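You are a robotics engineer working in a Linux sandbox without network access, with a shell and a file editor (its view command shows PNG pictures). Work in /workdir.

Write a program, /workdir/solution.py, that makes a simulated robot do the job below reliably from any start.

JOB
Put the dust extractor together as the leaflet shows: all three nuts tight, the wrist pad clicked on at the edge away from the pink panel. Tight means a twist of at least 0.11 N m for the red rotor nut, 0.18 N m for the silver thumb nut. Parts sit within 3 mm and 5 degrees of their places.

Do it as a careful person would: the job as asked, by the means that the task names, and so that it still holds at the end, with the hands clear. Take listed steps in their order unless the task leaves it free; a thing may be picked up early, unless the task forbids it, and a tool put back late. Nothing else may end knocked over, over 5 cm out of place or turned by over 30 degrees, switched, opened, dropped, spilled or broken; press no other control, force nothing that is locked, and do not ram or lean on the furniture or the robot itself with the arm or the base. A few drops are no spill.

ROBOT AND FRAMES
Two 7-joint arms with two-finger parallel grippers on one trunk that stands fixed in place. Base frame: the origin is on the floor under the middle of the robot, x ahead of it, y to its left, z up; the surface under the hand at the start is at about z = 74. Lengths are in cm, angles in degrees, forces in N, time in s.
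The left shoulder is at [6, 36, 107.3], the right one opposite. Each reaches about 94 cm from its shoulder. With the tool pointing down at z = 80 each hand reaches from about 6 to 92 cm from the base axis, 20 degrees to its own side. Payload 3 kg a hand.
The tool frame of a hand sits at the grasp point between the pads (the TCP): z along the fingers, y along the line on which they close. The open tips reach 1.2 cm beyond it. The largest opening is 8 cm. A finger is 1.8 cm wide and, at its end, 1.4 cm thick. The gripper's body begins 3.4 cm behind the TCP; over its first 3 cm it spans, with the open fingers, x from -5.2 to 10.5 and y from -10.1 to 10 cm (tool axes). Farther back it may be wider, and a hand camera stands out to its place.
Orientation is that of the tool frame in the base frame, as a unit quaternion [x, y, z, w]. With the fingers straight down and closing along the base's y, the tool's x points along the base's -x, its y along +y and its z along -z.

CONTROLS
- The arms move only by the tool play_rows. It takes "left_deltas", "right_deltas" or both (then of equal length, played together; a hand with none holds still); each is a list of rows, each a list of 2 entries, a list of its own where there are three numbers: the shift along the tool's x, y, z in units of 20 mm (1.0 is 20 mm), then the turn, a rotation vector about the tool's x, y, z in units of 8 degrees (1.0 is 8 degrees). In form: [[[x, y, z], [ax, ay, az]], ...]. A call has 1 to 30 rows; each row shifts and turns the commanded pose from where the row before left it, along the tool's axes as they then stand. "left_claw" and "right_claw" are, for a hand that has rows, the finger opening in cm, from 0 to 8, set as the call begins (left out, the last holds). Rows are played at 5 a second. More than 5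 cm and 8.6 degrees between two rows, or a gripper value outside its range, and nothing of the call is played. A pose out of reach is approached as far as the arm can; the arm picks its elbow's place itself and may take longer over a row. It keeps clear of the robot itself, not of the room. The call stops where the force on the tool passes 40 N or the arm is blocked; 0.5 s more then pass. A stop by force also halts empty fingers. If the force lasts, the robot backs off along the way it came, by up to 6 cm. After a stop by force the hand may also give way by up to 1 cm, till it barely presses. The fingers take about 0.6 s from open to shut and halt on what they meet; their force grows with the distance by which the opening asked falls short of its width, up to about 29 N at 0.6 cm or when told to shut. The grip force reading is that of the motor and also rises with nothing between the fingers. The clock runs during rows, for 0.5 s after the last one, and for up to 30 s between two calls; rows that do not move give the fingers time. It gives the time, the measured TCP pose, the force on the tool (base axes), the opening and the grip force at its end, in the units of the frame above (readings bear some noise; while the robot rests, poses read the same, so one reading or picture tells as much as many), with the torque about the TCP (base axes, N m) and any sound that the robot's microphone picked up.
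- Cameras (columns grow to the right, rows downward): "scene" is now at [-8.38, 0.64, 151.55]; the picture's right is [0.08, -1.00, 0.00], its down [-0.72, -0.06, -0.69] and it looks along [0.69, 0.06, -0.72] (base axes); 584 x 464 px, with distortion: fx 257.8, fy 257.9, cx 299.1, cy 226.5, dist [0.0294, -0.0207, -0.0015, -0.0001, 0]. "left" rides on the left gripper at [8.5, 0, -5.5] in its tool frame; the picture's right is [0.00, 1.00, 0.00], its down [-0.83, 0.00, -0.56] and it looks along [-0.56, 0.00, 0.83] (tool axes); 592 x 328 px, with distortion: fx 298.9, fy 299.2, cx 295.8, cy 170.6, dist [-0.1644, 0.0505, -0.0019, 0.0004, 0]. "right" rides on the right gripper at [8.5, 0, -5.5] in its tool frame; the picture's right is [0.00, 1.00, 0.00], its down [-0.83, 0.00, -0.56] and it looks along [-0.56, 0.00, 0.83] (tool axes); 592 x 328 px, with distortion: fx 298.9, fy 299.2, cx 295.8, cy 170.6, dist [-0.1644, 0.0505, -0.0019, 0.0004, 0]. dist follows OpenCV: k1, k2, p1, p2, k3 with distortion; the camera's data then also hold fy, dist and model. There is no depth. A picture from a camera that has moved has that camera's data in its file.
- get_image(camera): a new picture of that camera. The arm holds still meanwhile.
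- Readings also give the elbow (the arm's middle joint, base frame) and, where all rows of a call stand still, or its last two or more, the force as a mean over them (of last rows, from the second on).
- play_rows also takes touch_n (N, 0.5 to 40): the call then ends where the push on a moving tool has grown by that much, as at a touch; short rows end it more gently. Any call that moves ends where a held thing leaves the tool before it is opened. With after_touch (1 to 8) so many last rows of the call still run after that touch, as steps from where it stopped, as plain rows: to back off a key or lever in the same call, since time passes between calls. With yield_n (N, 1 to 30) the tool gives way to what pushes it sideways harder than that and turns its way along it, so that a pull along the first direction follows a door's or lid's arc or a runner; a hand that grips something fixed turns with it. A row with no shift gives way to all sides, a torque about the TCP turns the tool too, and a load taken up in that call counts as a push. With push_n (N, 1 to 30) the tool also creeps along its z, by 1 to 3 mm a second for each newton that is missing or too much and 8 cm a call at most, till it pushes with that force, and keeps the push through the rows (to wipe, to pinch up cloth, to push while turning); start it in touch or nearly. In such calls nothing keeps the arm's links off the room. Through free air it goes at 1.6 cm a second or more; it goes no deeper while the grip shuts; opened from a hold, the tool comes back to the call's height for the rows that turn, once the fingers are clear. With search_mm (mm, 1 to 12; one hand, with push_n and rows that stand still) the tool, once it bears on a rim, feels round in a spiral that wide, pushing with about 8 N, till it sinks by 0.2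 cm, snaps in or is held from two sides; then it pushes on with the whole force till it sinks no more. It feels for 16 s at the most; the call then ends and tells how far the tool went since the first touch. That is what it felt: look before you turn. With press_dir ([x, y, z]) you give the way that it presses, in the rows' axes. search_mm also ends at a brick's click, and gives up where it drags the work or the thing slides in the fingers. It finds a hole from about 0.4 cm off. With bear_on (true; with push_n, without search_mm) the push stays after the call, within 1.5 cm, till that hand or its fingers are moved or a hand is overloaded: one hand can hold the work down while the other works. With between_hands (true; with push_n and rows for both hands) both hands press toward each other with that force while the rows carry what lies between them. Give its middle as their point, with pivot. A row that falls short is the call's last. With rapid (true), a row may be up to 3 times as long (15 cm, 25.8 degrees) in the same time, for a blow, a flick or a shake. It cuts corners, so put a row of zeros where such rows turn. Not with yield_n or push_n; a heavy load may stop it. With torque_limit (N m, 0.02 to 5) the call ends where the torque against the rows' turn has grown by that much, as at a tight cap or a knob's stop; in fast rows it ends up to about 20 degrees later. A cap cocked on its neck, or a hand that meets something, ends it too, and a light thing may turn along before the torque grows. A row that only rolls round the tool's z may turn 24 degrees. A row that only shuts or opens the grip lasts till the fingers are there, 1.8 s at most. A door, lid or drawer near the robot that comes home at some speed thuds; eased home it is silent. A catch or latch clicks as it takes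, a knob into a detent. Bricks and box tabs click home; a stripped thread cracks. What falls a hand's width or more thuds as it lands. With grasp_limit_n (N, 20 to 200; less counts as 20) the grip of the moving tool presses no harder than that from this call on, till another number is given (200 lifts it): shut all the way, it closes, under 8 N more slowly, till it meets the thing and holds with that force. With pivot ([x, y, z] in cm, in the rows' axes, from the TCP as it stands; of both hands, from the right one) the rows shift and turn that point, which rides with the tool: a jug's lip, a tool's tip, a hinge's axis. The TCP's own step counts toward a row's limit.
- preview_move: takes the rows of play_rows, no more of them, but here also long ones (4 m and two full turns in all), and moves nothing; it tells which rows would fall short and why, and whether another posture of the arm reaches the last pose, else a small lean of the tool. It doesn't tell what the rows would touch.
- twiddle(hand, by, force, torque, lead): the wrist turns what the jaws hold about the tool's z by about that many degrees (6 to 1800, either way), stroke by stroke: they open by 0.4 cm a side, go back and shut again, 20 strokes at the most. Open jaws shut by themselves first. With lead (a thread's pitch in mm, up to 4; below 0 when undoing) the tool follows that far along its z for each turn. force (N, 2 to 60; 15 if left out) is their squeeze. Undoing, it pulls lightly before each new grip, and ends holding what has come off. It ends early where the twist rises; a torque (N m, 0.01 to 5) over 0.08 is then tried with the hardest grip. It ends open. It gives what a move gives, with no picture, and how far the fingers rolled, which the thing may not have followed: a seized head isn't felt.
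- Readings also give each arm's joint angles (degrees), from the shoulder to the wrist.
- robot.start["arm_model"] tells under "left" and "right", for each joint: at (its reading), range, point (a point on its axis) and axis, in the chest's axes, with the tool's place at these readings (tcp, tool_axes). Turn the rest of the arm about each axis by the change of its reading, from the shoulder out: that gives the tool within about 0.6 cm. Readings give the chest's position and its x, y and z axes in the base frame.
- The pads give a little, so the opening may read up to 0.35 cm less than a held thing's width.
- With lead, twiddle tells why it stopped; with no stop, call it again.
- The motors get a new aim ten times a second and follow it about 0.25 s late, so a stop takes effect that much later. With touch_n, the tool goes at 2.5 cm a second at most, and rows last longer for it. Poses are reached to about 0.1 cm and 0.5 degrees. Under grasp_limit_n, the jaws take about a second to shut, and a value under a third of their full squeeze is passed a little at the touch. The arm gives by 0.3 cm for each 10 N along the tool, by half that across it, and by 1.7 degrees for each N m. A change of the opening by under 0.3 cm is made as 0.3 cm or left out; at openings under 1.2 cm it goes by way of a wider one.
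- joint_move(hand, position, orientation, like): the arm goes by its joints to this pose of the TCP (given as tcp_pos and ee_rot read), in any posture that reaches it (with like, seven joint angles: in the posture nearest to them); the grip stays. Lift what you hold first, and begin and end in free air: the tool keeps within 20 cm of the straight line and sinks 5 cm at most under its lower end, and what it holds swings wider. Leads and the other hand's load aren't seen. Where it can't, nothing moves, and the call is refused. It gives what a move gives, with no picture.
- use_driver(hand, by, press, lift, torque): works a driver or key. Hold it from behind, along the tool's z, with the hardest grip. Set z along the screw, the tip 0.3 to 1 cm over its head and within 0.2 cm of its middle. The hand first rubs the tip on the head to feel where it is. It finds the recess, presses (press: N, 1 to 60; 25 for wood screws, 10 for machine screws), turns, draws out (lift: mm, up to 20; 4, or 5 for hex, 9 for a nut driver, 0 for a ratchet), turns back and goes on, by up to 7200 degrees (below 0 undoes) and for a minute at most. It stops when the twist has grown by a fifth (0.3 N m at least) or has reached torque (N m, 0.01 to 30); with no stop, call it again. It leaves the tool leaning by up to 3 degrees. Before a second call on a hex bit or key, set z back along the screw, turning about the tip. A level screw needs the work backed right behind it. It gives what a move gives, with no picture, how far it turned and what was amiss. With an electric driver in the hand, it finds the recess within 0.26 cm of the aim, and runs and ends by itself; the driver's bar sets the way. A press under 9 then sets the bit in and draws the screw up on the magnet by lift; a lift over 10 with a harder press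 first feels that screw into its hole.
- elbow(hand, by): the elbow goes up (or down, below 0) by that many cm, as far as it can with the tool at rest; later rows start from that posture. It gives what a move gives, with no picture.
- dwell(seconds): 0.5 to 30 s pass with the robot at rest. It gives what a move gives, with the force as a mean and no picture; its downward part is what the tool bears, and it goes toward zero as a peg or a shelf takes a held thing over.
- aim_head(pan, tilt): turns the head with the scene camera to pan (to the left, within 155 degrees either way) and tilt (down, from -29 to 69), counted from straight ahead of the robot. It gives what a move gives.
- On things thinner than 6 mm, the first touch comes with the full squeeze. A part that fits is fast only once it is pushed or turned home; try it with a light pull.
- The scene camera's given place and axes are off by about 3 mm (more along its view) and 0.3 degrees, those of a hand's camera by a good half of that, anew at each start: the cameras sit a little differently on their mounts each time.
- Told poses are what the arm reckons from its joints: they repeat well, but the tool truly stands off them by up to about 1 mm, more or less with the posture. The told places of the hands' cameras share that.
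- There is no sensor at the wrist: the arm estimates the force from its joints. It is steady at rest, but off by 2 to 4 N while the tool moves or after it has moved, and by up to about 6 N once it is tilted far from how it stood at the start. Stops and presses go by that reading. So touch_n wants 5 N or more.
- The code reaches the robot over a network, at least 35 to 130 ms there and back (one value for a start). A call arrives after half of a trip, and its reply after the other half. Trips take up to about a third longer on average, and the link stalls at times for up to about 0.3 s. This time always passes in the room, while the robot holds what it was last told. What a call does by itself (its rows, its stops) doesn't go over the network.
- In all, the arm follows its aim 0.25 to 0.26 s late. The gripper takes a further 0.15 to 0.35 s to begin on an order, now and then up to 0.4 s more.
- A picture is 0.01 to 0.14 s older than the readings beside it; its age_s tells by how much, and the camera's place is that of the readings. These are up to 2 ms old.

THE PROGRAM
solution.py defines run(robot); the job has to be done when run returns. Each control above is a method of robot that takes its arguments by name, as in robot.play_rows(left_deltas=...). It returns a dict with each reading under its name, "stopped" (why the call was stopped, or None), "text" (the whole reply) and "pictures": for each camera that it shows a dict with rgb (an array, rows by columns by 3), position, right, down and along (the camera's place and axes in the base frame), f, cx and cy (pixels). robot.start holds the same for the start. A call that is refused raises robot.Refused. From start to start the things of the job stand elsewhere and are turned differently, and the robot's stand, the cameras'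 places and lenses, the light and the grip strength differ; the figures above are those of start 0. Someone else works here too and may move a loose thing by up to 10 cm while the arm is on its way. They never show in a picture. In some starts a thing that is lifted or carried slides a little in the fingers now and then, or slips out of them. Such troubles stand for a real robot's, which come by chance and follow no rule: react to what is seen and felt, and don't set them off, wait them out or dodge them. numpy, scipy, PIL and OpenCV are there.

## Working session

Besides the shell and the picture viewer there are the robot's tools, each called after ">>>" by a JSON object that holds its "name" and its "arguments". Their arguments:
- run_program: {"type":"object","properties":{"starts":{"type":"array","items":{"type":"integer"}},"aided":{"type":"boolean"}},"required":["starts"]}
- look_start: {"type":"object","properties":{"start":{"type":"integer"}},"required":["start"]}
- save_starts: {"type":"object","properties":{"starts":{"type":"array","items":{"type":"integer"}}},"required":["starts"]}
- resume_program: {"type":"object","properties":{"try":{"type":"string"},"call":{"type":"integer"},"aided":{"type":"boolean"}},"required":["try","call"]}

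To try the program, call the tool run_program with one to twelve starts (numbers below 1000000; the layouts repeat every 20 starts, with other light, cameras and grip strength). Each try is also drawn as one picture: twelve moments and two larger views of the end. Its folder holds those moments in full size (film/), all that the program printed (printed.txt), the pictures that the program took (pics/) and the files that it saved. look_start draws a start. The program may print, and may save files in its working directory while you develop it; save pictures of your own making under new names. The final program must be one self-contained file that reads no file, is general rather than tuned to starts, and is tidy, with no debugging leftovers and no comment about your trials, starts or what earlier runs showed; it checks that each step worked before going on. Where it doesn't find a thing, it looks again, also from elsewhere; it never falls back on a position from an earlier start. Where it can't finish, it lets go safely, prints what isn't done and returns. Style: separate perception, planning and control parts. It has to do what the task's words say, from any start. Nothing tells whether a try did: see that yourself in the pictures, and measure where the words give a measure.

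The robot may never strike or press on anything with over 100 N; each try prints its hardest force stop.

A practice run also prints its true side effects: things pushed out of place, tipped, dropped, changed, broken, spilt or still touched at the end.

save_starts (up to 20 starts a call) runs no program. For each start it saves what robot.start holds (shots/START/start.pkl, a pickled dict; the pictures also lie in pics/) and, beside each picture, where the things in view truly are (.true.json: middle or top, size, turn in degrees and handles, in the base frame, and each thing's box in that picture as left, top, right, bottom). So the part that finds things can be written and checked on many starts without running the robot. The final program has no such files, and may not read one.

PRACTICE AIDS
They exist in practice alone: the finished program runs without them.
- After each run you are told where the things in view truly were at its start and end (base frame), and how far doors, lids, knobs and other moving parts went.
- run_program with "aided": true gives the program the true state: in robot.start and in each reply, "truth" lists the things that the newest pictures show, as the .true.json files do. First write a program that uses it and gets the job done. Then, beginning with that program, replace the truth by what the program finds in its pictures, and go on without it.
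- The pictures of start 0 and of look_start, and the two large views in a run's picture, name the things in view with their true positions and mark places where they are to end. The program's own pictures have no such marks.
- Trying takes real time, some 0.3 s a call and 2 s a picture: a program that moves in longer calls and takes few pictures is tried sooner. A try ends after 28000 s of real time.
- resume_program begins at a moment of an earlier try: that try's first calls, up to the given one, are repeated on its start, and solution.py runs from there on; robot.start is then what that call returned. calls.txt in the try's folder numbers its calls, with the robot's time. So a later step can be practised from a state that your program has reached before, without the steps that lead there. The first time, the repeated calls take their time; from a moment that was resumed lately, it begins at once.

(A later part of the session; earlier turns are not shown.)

View /workdir/v/a.png

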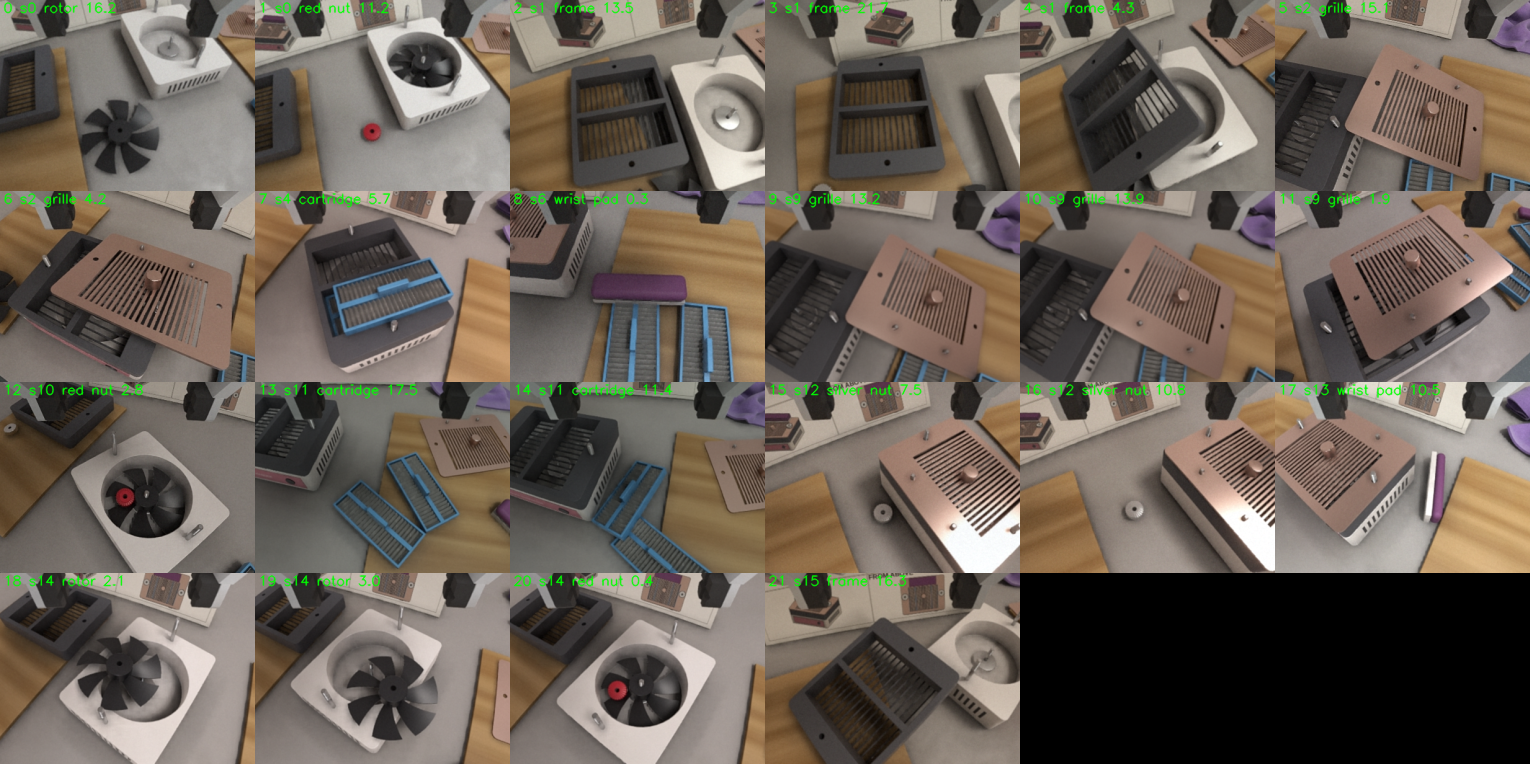

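```bash
cd /workdir && wc -l src/*.py && cat src/a_*.py src/b_*.py
```

```text
   82 src/a_geometry.py
  219 src/b_models.py
  152 src/c_view.py
  125 src/d_search.py
  108 src/e_scene.py
  277 src/f_plan.py
  511 src/g_control.py
 1474 total
"""Assembles the dust extractor with two arms and their hand cameras.

The file has five parts: geometry, the parts' models, perception, planning and
control. Lengths are in cm, angles in degrees, forces in N and twists in N m.
"""
import itertools
import re
from dataclasses import dataclass

import cv2
import numpy as np
from scipy import ndimage
from scipy.spatial.transform import Rotation


# ----------------------------------------------------------------------------
# Geometry
# ----------------------------------------------------------------------------

def rotation(vector):
    """Rotation matrix of a rotation vector in degrees."""
    return cv2.Rodrigues(np.radians(np.asarray(vector, float)))[0]


def rotation_vector(matrix):
    return Rotation.from_matrix(matrix).as_rotvec(degrees=True)


def nearest_angle(angle, reference=0.0, period=360.0):
    """The angle, give or take whole periods, that lies nearest the reference."""
    return reference + (angle - reference + period / 2) % period - period / 2


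def unit(vectors):
    return vectors / np.maximum(np.linalg.norm(vectors, axis=-1, keepdims=True), 1e-9)


def beyond(vector, length):
    """What is left of a vector when that length is taken off it."""
    return unit(vector) * max(np.linalg.norm(vector) - length, 0)


class Pose:
    """A rigid placement: position p and rotation matrix R."""

    def __init__(self, p=(0, 0, 0), R=np.eye(3)):
        self.p = np.array(p, float)
        self.R = np.array(R, float)

    @staticmethod
    def level(p, yaw=0.0):
        return Pose(p, rotation([0, 0, yaw]))

    def __matmul__(self, other):
        return Pose(self.apply(other.p), self.R @ other.R)

    def apply(self, points):
        return np.asarray(points, float) @ self.R.T + self.p

    def inverse(self):
        return Pose(-self.R.T @ self.p, self.R.T)

    def shifted(self, by):
        return Pose(self.p + by, self.R)

    def raised(self, by):
        return self.shifted([0, 0, by])

    def gap(self, other):
        """Distance to another pose, seen from above."""
        return np.linalg.norm((self.p - other.p)[:2])

    @property
    def yaw(self):
        return np.degrees(np.arctan2(self.R[1, 0] - self.R[0, 1], self.R[0, 0] + self.R[1, 1]))

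    @property
    def tilt(self):
        return np.degrees(np.arccos(np.clip(self.R[2, 2], -1, 1)))


HALF_TURN = Pose.level((0, 0, 0), 180)

# ----------------------------------------------------------------------------
# Models of the parts. A part's origin is the middle of its underside.
# ----------------------------------------------------------------------------

@dataclass
class Edges:
    """Points on a body's edges, each with its direction and its two faces' normals."""
    point: np.ndarray
    along: np.ndarray
    face1: np.ndarray
    face2: np.ndarray
    smooth: np.ndarray

    def __add__(self, other):
        return Edges(*(np.concatenate(pair) for pair in zip(vars(self).values(), vars(other).values())))

    def where(self, keep):
        return Edges(*(values[keep] for values in vars(self).values()))

    def placed(self, pose):
        directions = (values @ pose.R.T for values in (self.along, self.face1, self.face2))
        return Edges(pose.apply(self.point), *directions, self.smooth)

    def at(self, x=0.0, y=0.0, z=0.0):
        return self.placed(Pose((x, y, z)))

    def paired(self, x, y=0.0):
        return self.at(x, y) + self.at(-x, y)

    def seen_from(self, eye):
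        """A sharp edge shows if one of its faces does; a smooth one only as an outline."""
        towards = eye - self.point
        first, second = ((face * towards).sum(1) > 0 for face in (self.face1, self.face2))
        return self.where(np.where(self.smooth, first != second, first | second))


def outline(hx, hy, corner, step):
    """Points and outward normals along a rectangle with round corners."""
    points, normals = [], []
    arc = max(4, round(corner * np.pi / 2 / step)) if corner > 0.1 else 0
    for side in range(4):
        turn = rotation([0, 0, 90 * side])
        out, half = ((hx, hy), (hy, hx))[side % 2]
        margin = half - (corner or 0.25)
        count = round(2 * margin / step)
        local = [([out, margin * ((2 * i + 1) / count - 1), 0], [1, 0, 0]) for i in range(count)]
        for angle in (np.arange(arc) + 0.5) * np.pi / 2 / max(arc, 1):
            normal = np.array([np.cos(angle), np.sin(angle), 0])
            local.append((corner * normal + [out - corner, half - corner, 0], normal))
        points += [turn @ p for p, _ in local]
        normals += [turn @ n for _, n in local]
    return np.array(points), np.array(normals)


TOP, FOOT, POCKET = (0, 90), (0, 0), (90, 90)
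UP = np.array([0.0, 0.0, 1.0])


def ring(hx, hy, corner, z, slopes=TOP, smooth=False, step=0.5):
    """A level edge, with the body on its left. The slopes are the elevations of its faces' normals."""
    points, out = outline(hx, hy, corner, step)
    faces = [out * np.cos(a) + UP * np.sin(a) for a in np.radians(slopes)]
    along = np.cross(UP, -out if slopes == POCKET else out)
    return Edges(points + UP * z, along, *faces, np.full(len(points), smooth))


def circle(radius, z, slopes=TOP, step=0.3):
    return ring(radius, radius, radius, z, slopes, step=step)


def cylinder(radius, heights):
    """The upright outline of a cylinder, whichever side it is seen from."""
    angles, z = (a.ravel() for a in np.meshgrid(np.arange(0, 360, 10), heights))
    out, before, after = (np.stack([np.cos(a), np.sin(a), 0 * a], 1)
                          for a in np.radians([angles, angles - 5, angles + 5]))
    return Edges(out * radius + np.outer(z, UP), np.tile(UP, (len(z), 1)), before, after, np.ones(len(z), bool))


def curve(points):
    """A free edge through these points."""
    points = np.asarray(points, float)
    up = np.tile(UP, (len(points) - 1, 1))
    return Edges((points[1:] + points[:-1]) / 2, unit(np.diff(points, axis=0)), up, up, np.zeros(len(up), bool))


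def rotor_blades():
    def polar(radius, angle, z):
        return np.stack(np.broadcast_arrays(radius * np.cos(np.radians(angle)), radius * np.sin(np.radians(angle)), z), 1)

    out = np.linspace(0.25, 1, 7)
    radius, sweep = 1.7 + 3.9 * out, -11.9 + 13.8 * out
    across = np.linspace(0, 1, 8)
    blade = (curve(polar(radius, sweep, 0.12))
             + curve(polar(5.6, sweep[-1] + 34.8 * across, 0.13 + 0.88 * across))
             + curve(polar(radius, sweep + 35, 0.93 + 0.08 * out)[::-1]))
    return sum((blade.placed(Pose.level((0, 0, 0), 360 / 7 * k)) for k in range(1, 7)), blade)


def nut_edges(radius, low, high, top):
    rim = circle(radius, high, step=0.25) + circle(radius - 0.02, low, (0, -90), step=0.25)
    return rim + cylinder(radius, np.linspace(low + 0.15, high - 0.15, 3)) + circle(0.31, top, POCKET)


def cartridge_edges():
    windows = ring(1.11, 5.81, 0, 1.26, POCKET, step=0.4).paired(1.41)
    behind_tab = (abs(windows.point[:, 0]) < 1) & (abs(windows.point[:, 1]) < 3)
    return ring(2.79, 6.09, 0, 1.26, step=0.4) + windows.where(~behind_tab)


def grille_edges():
    slots = ring(5.99, 4.7, 0, 0.28, POCKET).at(0, -1.3)
    return (ring(9, 7, 0.85, 0.28) + slots.where(abs(slots.along[:, 1]) > 0.9) + circle(0.33, 0.28, POCKET).paired(STUD_X)
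            + circle(0.87, 1.52).at(0, -0.5))


def pad_edges():
    edges = ring(5.45, 1.5, 0, 0, FOOT, step=0.3)
    for slope in range(-30, 90, 10):
        inset, z = 0.9 * (1 - np.cos(np.radians(slope))), 1.4 + 0.9 * np.sin(np.radians(slope))
        edges += ring(5.51 - inset, 1.61 - inset, max(0.74 - inset, 0.11), z, (slope - 5, slope + 5), True, 0.3)
    return edges


@dataclass(eq=False)
class Kind:
    """What a kind of part looks like and how it is held."""
    name: str
    size: tuple            # half length, half width and height
    period: float          # the turn after which its edges look the same; 0 if it is round
    edges: Edges           # all edges worth fitting
    contour: Edges         # the edges across which its tint falls off
    tint: tuple            # weights of log red, green and blue that set it off from its surroundings
    spots: list            # points that have its colour
    colour: tuple          # the ranges of lightness, red over green and blue over green at these points
    grip: tuple            # where the TCP holds it
    headings: tuple        # the hand's headings on it, give or take half a turn; none if any will do
    width: float           # the opening that reads when it is held
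    opening: float         # the opening with which the fingers come and go

    @property
    def radius(self):
        return self.size[0] if self.size[0] == self.size[1] else np.hypot(*self.size[:2])


class Block:
    """A box, or a cylinder if it is as long as it is wide, of a half length, half width and height."""

    def __init__(self, size, pose):
        self.size, self.pose = size, pose
        self.corner = size[0] if size[0] == size[1] else 0.7

    @property
    def centre(self):
        return self.pose.apply(UP * self.size[2] / 2)

    def footprint(self):
        return self.pose.apply(outline(self.size[0] + 0.1, self.size[1] + 0.1, self.corner + 0.1, 1.0)[0])

    def hull(self):
        foot = self.footprint()
        return np.vstack([foot, foot + self.pose.R[:, 2] * self.size[2]])

    def aside(self, points):
        """How far these points lie outside its footprint; below zero inside."""
        out = abs(self.pose.inverse().apply(points)[..., :2]) - self.size[:2] + self.corner
        return np.linalg.norm(np.maximum(out, 0), axis=-1) + np.minimum(out.max(-1), 0) - self.corner

    def distance(self, points):
        return np.maximum(self.aside(points), self.pose.inverse().apply(points)[..., 2] - self.size[2])


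class Part(Block):
    def __init__(self, kind, pose):
        super().__init__(kind.size, pose)
        self.kind = kind

    def levelled(self):
        return Part(self.kind, Pose.level(self.centre - UP * self.size[2] / 2, self.pose.yaw))


def spots(xs, ys, z):
    return [(x * i, y * j, z) for x in xs for y in ys for i in (-1, 1) for j in (-1, 1)]


STUD_X = 7.6
LIGHT, DARK, MAGENTA = (0, 0, 1), (-1, 0, 0.4), (1, -2, 1)
ANY, NEUTRAL = (-9, 9), ((-0.25, 0.3), (-0.3, 0.25))
HOUSING_TOP = ring(9, 7, 0.88, 4.53) + circle(6.05, 4.53, POCKET, 0.5)
HOUSING_SIDES = ring(9, 7, 0.88, 0.26, FOOT) + cylinder(0.3, np.arange(5.2, 9, 0.4)).paired(STUD_X)
FRAME_BAYS = ring(2.91, 6.2, 0, 2.75, POCKET).paired(3.31) + circle(0.35, 2.75, POCKET).paired(STUD_X)

HOUSING = Kind(
    "housing", (9, 7, 9.3), 180, HOUSING_TOP + HOUSING_SIDES, HOUSING_TOP,
    LIGHT, spots((5.5, 7.5), (4, 6), 4.53), ((-0.2, 9), *NEUTRAL), (0, 0, 4.2), (), 0.55, 2.5)
ROTOR = Kind(
    "rotor", (5.6, 5.6, 1.9), 360 / 7, rotor_blades() + circle(1.7, 1.89) + circle(0.32, 1.89, POCKET), rotor_blades(),
    DARK, spots((0.5, 1), (0.5, 1), 1.89), ((-9, -0.45), ANY, ANY), (0, 0, 2.35), (), 3.3, 5.0)
RED_NUT = Kind(
    "red nut", (1.25, 1.25, 1.1), 0, nut_edges(1.245, 0.27, 1.03, 1.11), circle(1.245, 0.8),
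    (1, -1, 0), spots((0.4, 0.7), (0.4, 0.7), 1.05), (ANY, (0.7, 9), (-0.2, 0.9)), (0, 0, 1.35), (), 2.38, 4.0)
SILVER_NUT = Kind(
    "silver nut", (1.3, 1.3, 1.3), 0, nut_edges(1.3, 0.44, 1.23, 1.31),
    circle(1.3, 1.23) + circle(0.31, 1.3, POCKET, 0.06),
    LIGHT, spots((0.4, 0.7), (0.4, 0.7), 1.25), ((-0.8, 9), *NEUTRAL), (0, 0, 1.45), (), 2.47, 4.0)
FRAME = Kind(
    "frame", (9, 7, 2.8), 180, ring(8.98, 6.98, 0.82, 2.75) + ring(8.98, 6.98, 0.82, 0, FOOT) + FRAME_BAYS,
    ring(9.2, 7.2, 0.9, 1.6),
    DARK, spots((7, 8.3), (2, 4, 6), 2.75), ((-9, -0.1), *NEUTRAL), (0, 0, 2.2), (90,), 0.77, 2.6)
CARTRIDGE = Kind(
    "cartridge", (2.8, 6.1, 2.4), 180, cartridge_edges() + ring(2.79, 6.09, 0, 0, FOOT, step=0.4), cartridge_edges(),
    (-1, 0, 1), spots((0.1, 2.65), (4, 5), 1.26), (ANY, (-9, -0.15), (0.05, 9)), (0, 0, 2.65), (90,), 0.53, 2.0)
GRILLE = Kind(
    "grille", (9, 7, 1.6), 180, grille_edges(), ring(9, 7, 0.85, 0.28),
    MAGENTA, spots((7, 8.3), (2, 4, 6), 0.28), ((-0.35, 9), (0.08, 0.6), (-0.3, 0.15)),
    (0, -0.5, 1.65), (90, 65, 115), 1.71, 3.4)
PAD = Kind(
    "wrist pad", (5.5, 1.6, 2.3), 180, pad_edges(), ring(5.4, 1.55, 0.7, 1.6, step=0.3),
    MAGENTA, spots((1, 3, 4.7), (0.5,), 2.3), (ANY, (0.3, 1.2), (0.25, 1.2)), (0, 0, 1.5), (0,), 3.15, 4.7)
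```

```bash
cd /workdir && cat src/c_*.py src/d_*.py
```

```text
# ----------------------------------------------------------------------------
# Perception
# ----------------------------------------------------------------------------

TABLE, BOARD_TOP = 74.0, 74.8
WORKSPACE = np.array([[22.0, -62.0], [95.0, 62.0]])
FINGER_TIP = [(x, y, z) for x in (-1.05, 1.05) for y in (-0.12, 1.6) for z in (-1.0, 1.3)]
FINGER_ROOT = [(x, y, z) for x in (-1.3, 1.3) for y, z in ((-0.1, -0.6), (1.7, 0.0), (0.2, -4.0), (3.0, -4.0))]


class View:
    """One picture, with its camera's place and the pixels that the hand hides."""

    def __init__(self, picture, tool, opening, mount):
        self.image = cv2.GaussianBlur(picture["rgb"].astype(np.float32), (0, 0), 0.6)
        self.focal = np.array([picture["f"], picture["fy"]])
        self.centre = np.array([picture["cx"], picture["cy"]])
        self.distortion = picture["dist"]
        axes = np.stack([picture[name] for name in ("right", "down", "along")], 1)
        self.told = Pose(picture["position"], Rotation.from_matrix(axes).as_matrix())
        self.camera = self.told @ mount
        self.tool = tool
        self.lightness = np.log(np.percentile(self.image.mean(2), 60) + 8)
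        self.fields = {}
        self.free = np.zeros(self.image.shape[:2], np.uint8)
        self.free[3:-3, 3:-3] = 1
        for side in (-1, 1):
            for piece in (FINGER_TIP, FINGER_ROOT):
                self.hide(tool.apply((np.array(piece) + [0, opening / 2, 0]) * [1, side, 1]))

    def project(self, points):
        local = (points - self.camera.p) @ self.camera.R
        depth = np.maximum(local[..., 2], 0.1)
        x, y = local[..., 0] / depth, local[..., 1] / depth
        k1, k2, p1, p2, k3 = self.distortion
        r2 = np.minimum(x * x + y * y, 3.0)
        gain = 1 + r2 * (k1 + r2 * (k2 + r2 * k3))
        bent = [x * gain + 2 * p1 * x * y + p2 * (r2 + 2 * x * x), y * gain + p1 * (r2 + 2 * y * y) + 2 * p2 * x * y]
        return np.stack(bent, -1) * self.focal + self.centre

    def hide(self, points):
        """Marks what lies behind the hull of these points as not seen."""
        pixels = np.clip(self.project(points), -5000, 5000).astype(np.int32)
        cv2.fillConvexPoly(self.free, cv2.convexHull(pixels), 0)
        self.fields = {}

    def sample(self, image, pixels):
        pixels = np.clip(pixels, -1000, 2000).astype(np.float32)
        return cv2.remap(image, pixels, None, cv2.INTER_LINEAR, borderMode=cv2.BORDER_REPLICATE)

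    def in_picture(self, pixels):
        return np.all((pixels > 0) & (pixels < self.free.shape[::-1]), -1)

    def sees(self, pixels):
        height, width = self.free.shape
        column, row = (np.clip(pixels[..., i], 0, size - 1).astype(int) for i, size in enumerate((width, height)))
        return self.free[row, column] > 0

    def shows(self, part):
        """The share of a part's outline that is in view."""
        return self.sees(self.project(part.hull())).mean()

    def scale_at(self, point):
        """Pixels to the cm."""
        return self.focal[0] / np.linalg.norm(self.camera.p - point)

    def colours(self, points):
        """Lightness, red over green and blue over green, as logarithms, at those of the points that show."""
        pixels = self.project(points)
        red, green, blue = np.log(self.sample(self.image, pixels[None])[0] + 8)[self.sees(pixels)].T
        return np.stack([(red + green + blue) / 3 - self.lightness, red - green, blue - green], 1)

    def edge_field(self, blur):
        """The direction of the picture's edges, as the cosine and sine of twice their angle, blurred."""
        blur = max(1, round(2 * blur)) / 2
        if blur not in self.fields:
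            gy, gx = np.gradient(self.image, axis=(0, 1))
            xx, yy, xy = (gx * gx).sum(2), (gy * gy).sum(2), (gx * gy).sum(2)
            doubled = np.stack([xx - yy, 2 * xy], -1) * (self.free / (xx + yy + 8.0 ** 2))[..., None]
            self.fields[blur] = cv2.GaussianBlur(doubled.astype(np.float32), (0, 0), blur)
        return self.fields[blur]

    def trace(self, edges):
        """The edge points that should show, with their pixels and unit normals in the picture."""
        edges = edges.seen_from(self.camera.p)
        pixels = self.project(edges.point)
        run = self.project(edges.point + 0.01 * edges.along) - pixels
        keep = self.sees(pixels)
        return edges.point[keep], pixels[keep], unit(run[keep])[:, ::-1] * [1, -1]

    def nearest_edges(self, pixels, normals, reach):
        """For each pixel: how far along its normal the picture has an edge, and how clear that is (0 to 1)."""
        steps = np.arange(-reach - 1.0, reach + 1.01, 0.5)
        line = pixels[:, None] + steps[:, None] * normals[:, None]
        beside = (normals[:, ::-1] * [1, -1])[:, None]
        left, centre, right = (self.sample(self.image, line + k * beside) for k in (-1.2, 0, 1.2))
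        colours = (left + centre + right) / 3
        slope = np.linalg.norm(colours[:, 2:] - colours[:, :-2], axis=2)
        sideways = np.linalg.norm(left - right, axis=2)[:, 2:-2] / 2.4
        before, middle, after = slope[:, :-2], slope[:, 1:-1], slope[:, 2:]
        peak = (middle >= before) & (middle > after)
        merit = peak * np.sqrt(middle) * np.exp(-0.5 * (steps[2:-2] / (0.7 * reach)) ** 2)
        pick = np.arange(len(pixels)), merit.argmax(1)
        before, middle, after = before[pick], middle[pick], after[pick]
        offset = steps[2:-2][pick[1]] + 0.25 * (after - before) / np.maximum(2 * middle - before - after, 1e-6)
        found = peak[pick]
        return np.where(found, offset, 0.0), found * middle ** 2 / (middle ** 2 + (3 * sideways[pick]) ** 2 + 4.0 ** 2)


def edge_equations(view, edges, origin, reach):
    """Pixel offsets to the picture's edges, their clearness and their slopes for the body's and the camera's motion."""
    points, pixels, normals = view.trace(edges)
    if len(points) == 0:
        return np.zeros(0), np.zeros(0), np.zeros((0, 12))
    offset, clear = view.nearest_edges(pixels, normals, reach)
    push = np.stack([((view.project(points + 0.01 * axis) - pixels) * normals).sum(1) * 100 for axis in np.eye(3)], 1)
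    body = [push, np.radians(np.cross(points - origin, push))]
    camera = [-push @ view.camera.R, -np.radians(np.cross(points - view.camera.p, push)) @ view.camera.R]
    return offset, clear, np.hstack(body + camera)


def fit(edges, start, views, slack, reaches=(5, 3, 2, 2), axes=np.eye(3), mount_slack=None):
    """Moves a model from a starting pose onto the pictures' edges.

    slack says how far it is expected to be off: three shifts and three turns, along the given axes.
    With mount_slack the camera's seat on the hand is fitted as well and the views are corrected.
    """
    slack = np.r_[slack, mount_slack or np.full(6, 1e-5)]
    change, pose = np.zeros(12), start
    cameras = [view.camera for view in views]
    for reach in reaches:
        placed = edges.placed(pose)
        offset, clear, slopes = map(np.concatenate, zip(*(edge_equations(v, placed, pose.p, reach) for v in views)))
        slopes[:, :3], slopes[:, 3:6] = slopes[:, :3] @ axes, slopes[:, 3:6] @ axes
        step = np.zeros(12)
        for tolerance in np.array([1.0, 0.5, 0.3, 0.25]) * reach:
            weight = clear / (1 + ((offset - slopes @ step) / tolerance) ** 2)
            normal = slopes.T @ (slopes * weight[:, None]) + np.diag(slack ** -2)
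            step = np.linalg.solve(normal, slopes.T @ (weight * offset) - change / slack ** 2)
        change += step
        pose = Pose(start.p + axes @ change[:3], rotation(axes @ change[3:6]) @ start.R)
        for view, camera in zip(views, cameras):
            view.camera = camera @ Pose(change[6:9], rotation(change[9:]))
    return pose


def support(edges, pose, views):
    """The share of the model's visible edges that the pictures confirm, and the number of points looked at."""
    placed = edges.placed(pose)
    offset, clear, _ = map(np.concatenate, zip(*(edge_equations(v, placed, pose.p, 3) for v in views)))
    return float((clear * np.exp(-0.5 * (offset / 1.0) ** 2)).sum() / max(len(offset), 1)), len(offset)


def candidates(kind, view, floor, count, centre, radius):
    """Rough level poses at which the picture has the kind's contour, found in a top view of it."""
    cell = np.clip(kind.size[1] / 12, 0.1, 0.3)
    height = kind.contour.point[:, 2].mean()
    centre = view.camera.p if centre is None else centre
    margin = int(kind.radius / cell) + 2
    low = np.maximum(centre[:2] - radius, WORKSPACE[0]) - margin * cell
    high = np.minimum(centre[:2] + radius, WORKSPACE[1]) + margin * cell
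    if np.any(high - low < (2 * margin + 2) * cell):
        return []
    x, y = np.meshgrid(*(np.arange(a, b, cell) for a, b in zip(low, high)), indexing="ij")
    pixels = view.project(np.stack([x, y, np.full_like(x, floor + height)], -1))
    tint = np.log(view.image + 8) @ np.float32(kind.tint)
    blur = 0.4 * cell * view.focal[0] / max(view.camera.p[2] - floor, 10)
    top = view.sample(cv2.GaussianBlur(tint, (0, 0), blur), pixels)
    slope = np.stack(np.gradient(top), -1)
    slope *= view.sees(pixels)[..., None] / np.sqrt((slope ** 2).sum(-1, keepdims=True) + 0.04 ** 2)
    slope = cv2.GaussianBlur(slope.astype(np.float32), (0, 0), 0.8)

    yaws = np.arange(0, kind.period, 40 / kind.radius) if kind.period else np.zeros(1)
    scores = []
    for yaw in yaws:
        contour = kind.contour.placed(Pose.level((0, 0, 0), yaw))
        template = np.zeros((2 * margin + 1, 2 * margin + 1, 2), np.float32)
        rows, columns = (np.round(contour.point[:, :2] / cell).astype(int) + margin).T
        np.add.at(template, (rows, columns), np.cross(UP, contour.along)[:, :2] / len(rows))
        scores.append(cv2.matchTemplate(slope, template, cv2.TM_CCORR))
    best, turn = np.max(scores, 0), np.argmax(scores, 0)
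    peaks = np.argwhere((best == ndimage.maximum_filter(best, int(kind.size[1] / cell) | 1)) & (best > 0.12))
    peaks = sorted(map(tuple, peaks), key=lambda peak: -best[peak])[:count]
    return [Pose.level([*(low + (np.array(peak) + margin) * cell), floor], yaws[turn[peak]]) for peak in peaks]


def grid(*spans):
    """All combinations of evenly spaced values; each span is (half range, count)."""
    values = [np.linspace(-half, half, count) if count > 1 else [0.0] for half, count in spans]
    return np.stack(np.meshgrid(*values), -1).reshape(-1, len(spans))


def scan(edges, start, views, shifts, turns, blur, pivot=(0, 0, 0)):
    """Tries all these shifts and turns about a pivot in the body. Returns each turn's best pose, best first."""
    fields = [view.edge_field(blur * view.scale_at(start.p)) for view in views]
    ranked = []
    for turn in turns:
        R = rotation(turn) @ start.R
        pose = Pose(start.apply(pivot) - R @ pivot, R)
        placed = edges.placed(pose)
        total, count = np.zeros(len(shifts)), 10
        for view, edge_field in zip(views, fields):
            points, _, normals = view.trace(placed)
            if len(points):
                every = len(points) // 90 + 1
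                nx, ny = normals[::every].T
                sampled = view.sample(edge_field, view.project(points[::every] + shifts[:, None]))
                total += every * (sampled[..., 0] @ (nx * nx - ny * ny) + sampled[..., 1] @ (2 * nx * ny))
                count += len(points)
        ranked.append((total.max() / count, pose.shifted(shifts[total.argmax()])))
    return [pose for _, pose in sorted(ranked, key=lambda entry: -entry[0])]


def colour_match(kind, pose, view, loose=True):
    """The share of the kind's spots in view that have its colour. A loose nut must also show its dark bore."""
    colours = view.colours(pose.apply(kind.spots))
    if len(colours) == 0:
        return 0.0
    low, high = np.array(kind.colour).T
    off = np.maximum(np.maximum(low - colours, colours - high), 0).sum(1)
    if loose and not kind.period and unit(view.camera.p - pose.p) @ pose.R[:, 2] > 0.6:
        bore = view.colours(pose.apply([UP * (kind.size[2] - 0.05)]))
        off += max(0.3 - np.median(colours[:, 0]) + bore[0, 0], 0) if len(bore) else 0.3
    return min(1.0, np.exp(-(off / 0.2) ** 2).mean() / 0.8)


def merit(kind, pose, views):
    """How sure it is that such a part lies at this pose, from 0 to 1, going by the two best views."""
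    merits = []
    for view in views:
        share, points = support(kind.edges, pose, [view])
        merits.append(share * colour_match(kind, pose, view) * min(1.0, points / 40))
    return np.mean(sorted(merits)[-2:])


LIKELY = 0.4
NUT_LEANS = [(0, 0, 0)] + [lean * np.array([np.cos(a), np.sin(a), 0])
                           for lean, count in ((22, 8), (44, 14)) for a in np.arange(count) * 2 * np.pi / count]


def settle(kind, rough, views, depth):
    """Turns a rough pose from the first view, which may be too high by depth, into a fitted one, with its merit."""
    views = views[:1] + [view for view in views[1:] if view.shows(Part(kind, rough)) > 0.6]
    towards = views[0].camera.p - rough.p
    if kind.period:
        yaws = grid((0, 1), (0, 1), (25 / kind.radius, 5))
        rough = scan(kind.edges, rough, views[:1], grid((0.75, 7), (0.75, 7), (0, 1)), yaws, 0.12)[0]
        shifts, turns, slack, tries = grid((0.2, 5), (0.2, 5), (0, 1)), yaws / 2, (0.5, 0.5, 0.4, 3, 3, 3), 1
    else:
        shifts, turns, slack, tries = grid((0.6, 9), (0.6, 9), (0, 1)), NUT_LEANS, (0.5, 0.5, 0.2, 10, 10, 0.01), 2
    shifts = np.vstack([shifts - drop * towards / towards[2] for drop in np.arange(0, depth + 0.01, 0.4)])
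    starts = scan(kind.edges, rough, views, shifts, turns, 0.06, UP * kind.size[2] / 2)[:tries]
    fits = [fit(kind.edges, start, views, slack, (4, 3, 2, 2)) for start in starts]
    return max(((merit(kind, pose, views), pose) for pose in fits), key=lambda entry: entry[0])


def distinct(sightings):
    """The sightings, as merit and part, best first and without repeats of one part."""
    kept = []
    for sighting in sorted(sightings, key=lambda entry: -entry[0]):
        if all(other.aside(sighting[1].centre) > 0.3 for _, other in kept):
            kept.append(sighting)
    return kept


def find(kind, views, floors=(BOARD_TOP,), depth=BOARD_TOP - TABLE, centre=None, radius=45.0):
    """Parts of this kind that rest at a floor's height or up to depth lower, as merit and part, best first."""
    sightings = []
    for floor, first in itertools.product(floors, views):
        ordered = [first] + [view for view in views if view is not first]
        for rough in candidates(kind, first, floor, 3 if kind.period else 10, centre, radius):
            known = any(sure > 0.6 and part.pose.gap(rough) < 1 for sure, part in sightings)
            if not known and colour_match(kind, rough, first) > 0.02:
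                sure, pose = settle(kind, rough, ordered, depth)
                sightings.append((sure, Part(kind, pose)))
    return [sighting for sighting in distinct(sightings) if sighting[0] > LIKELY]
```

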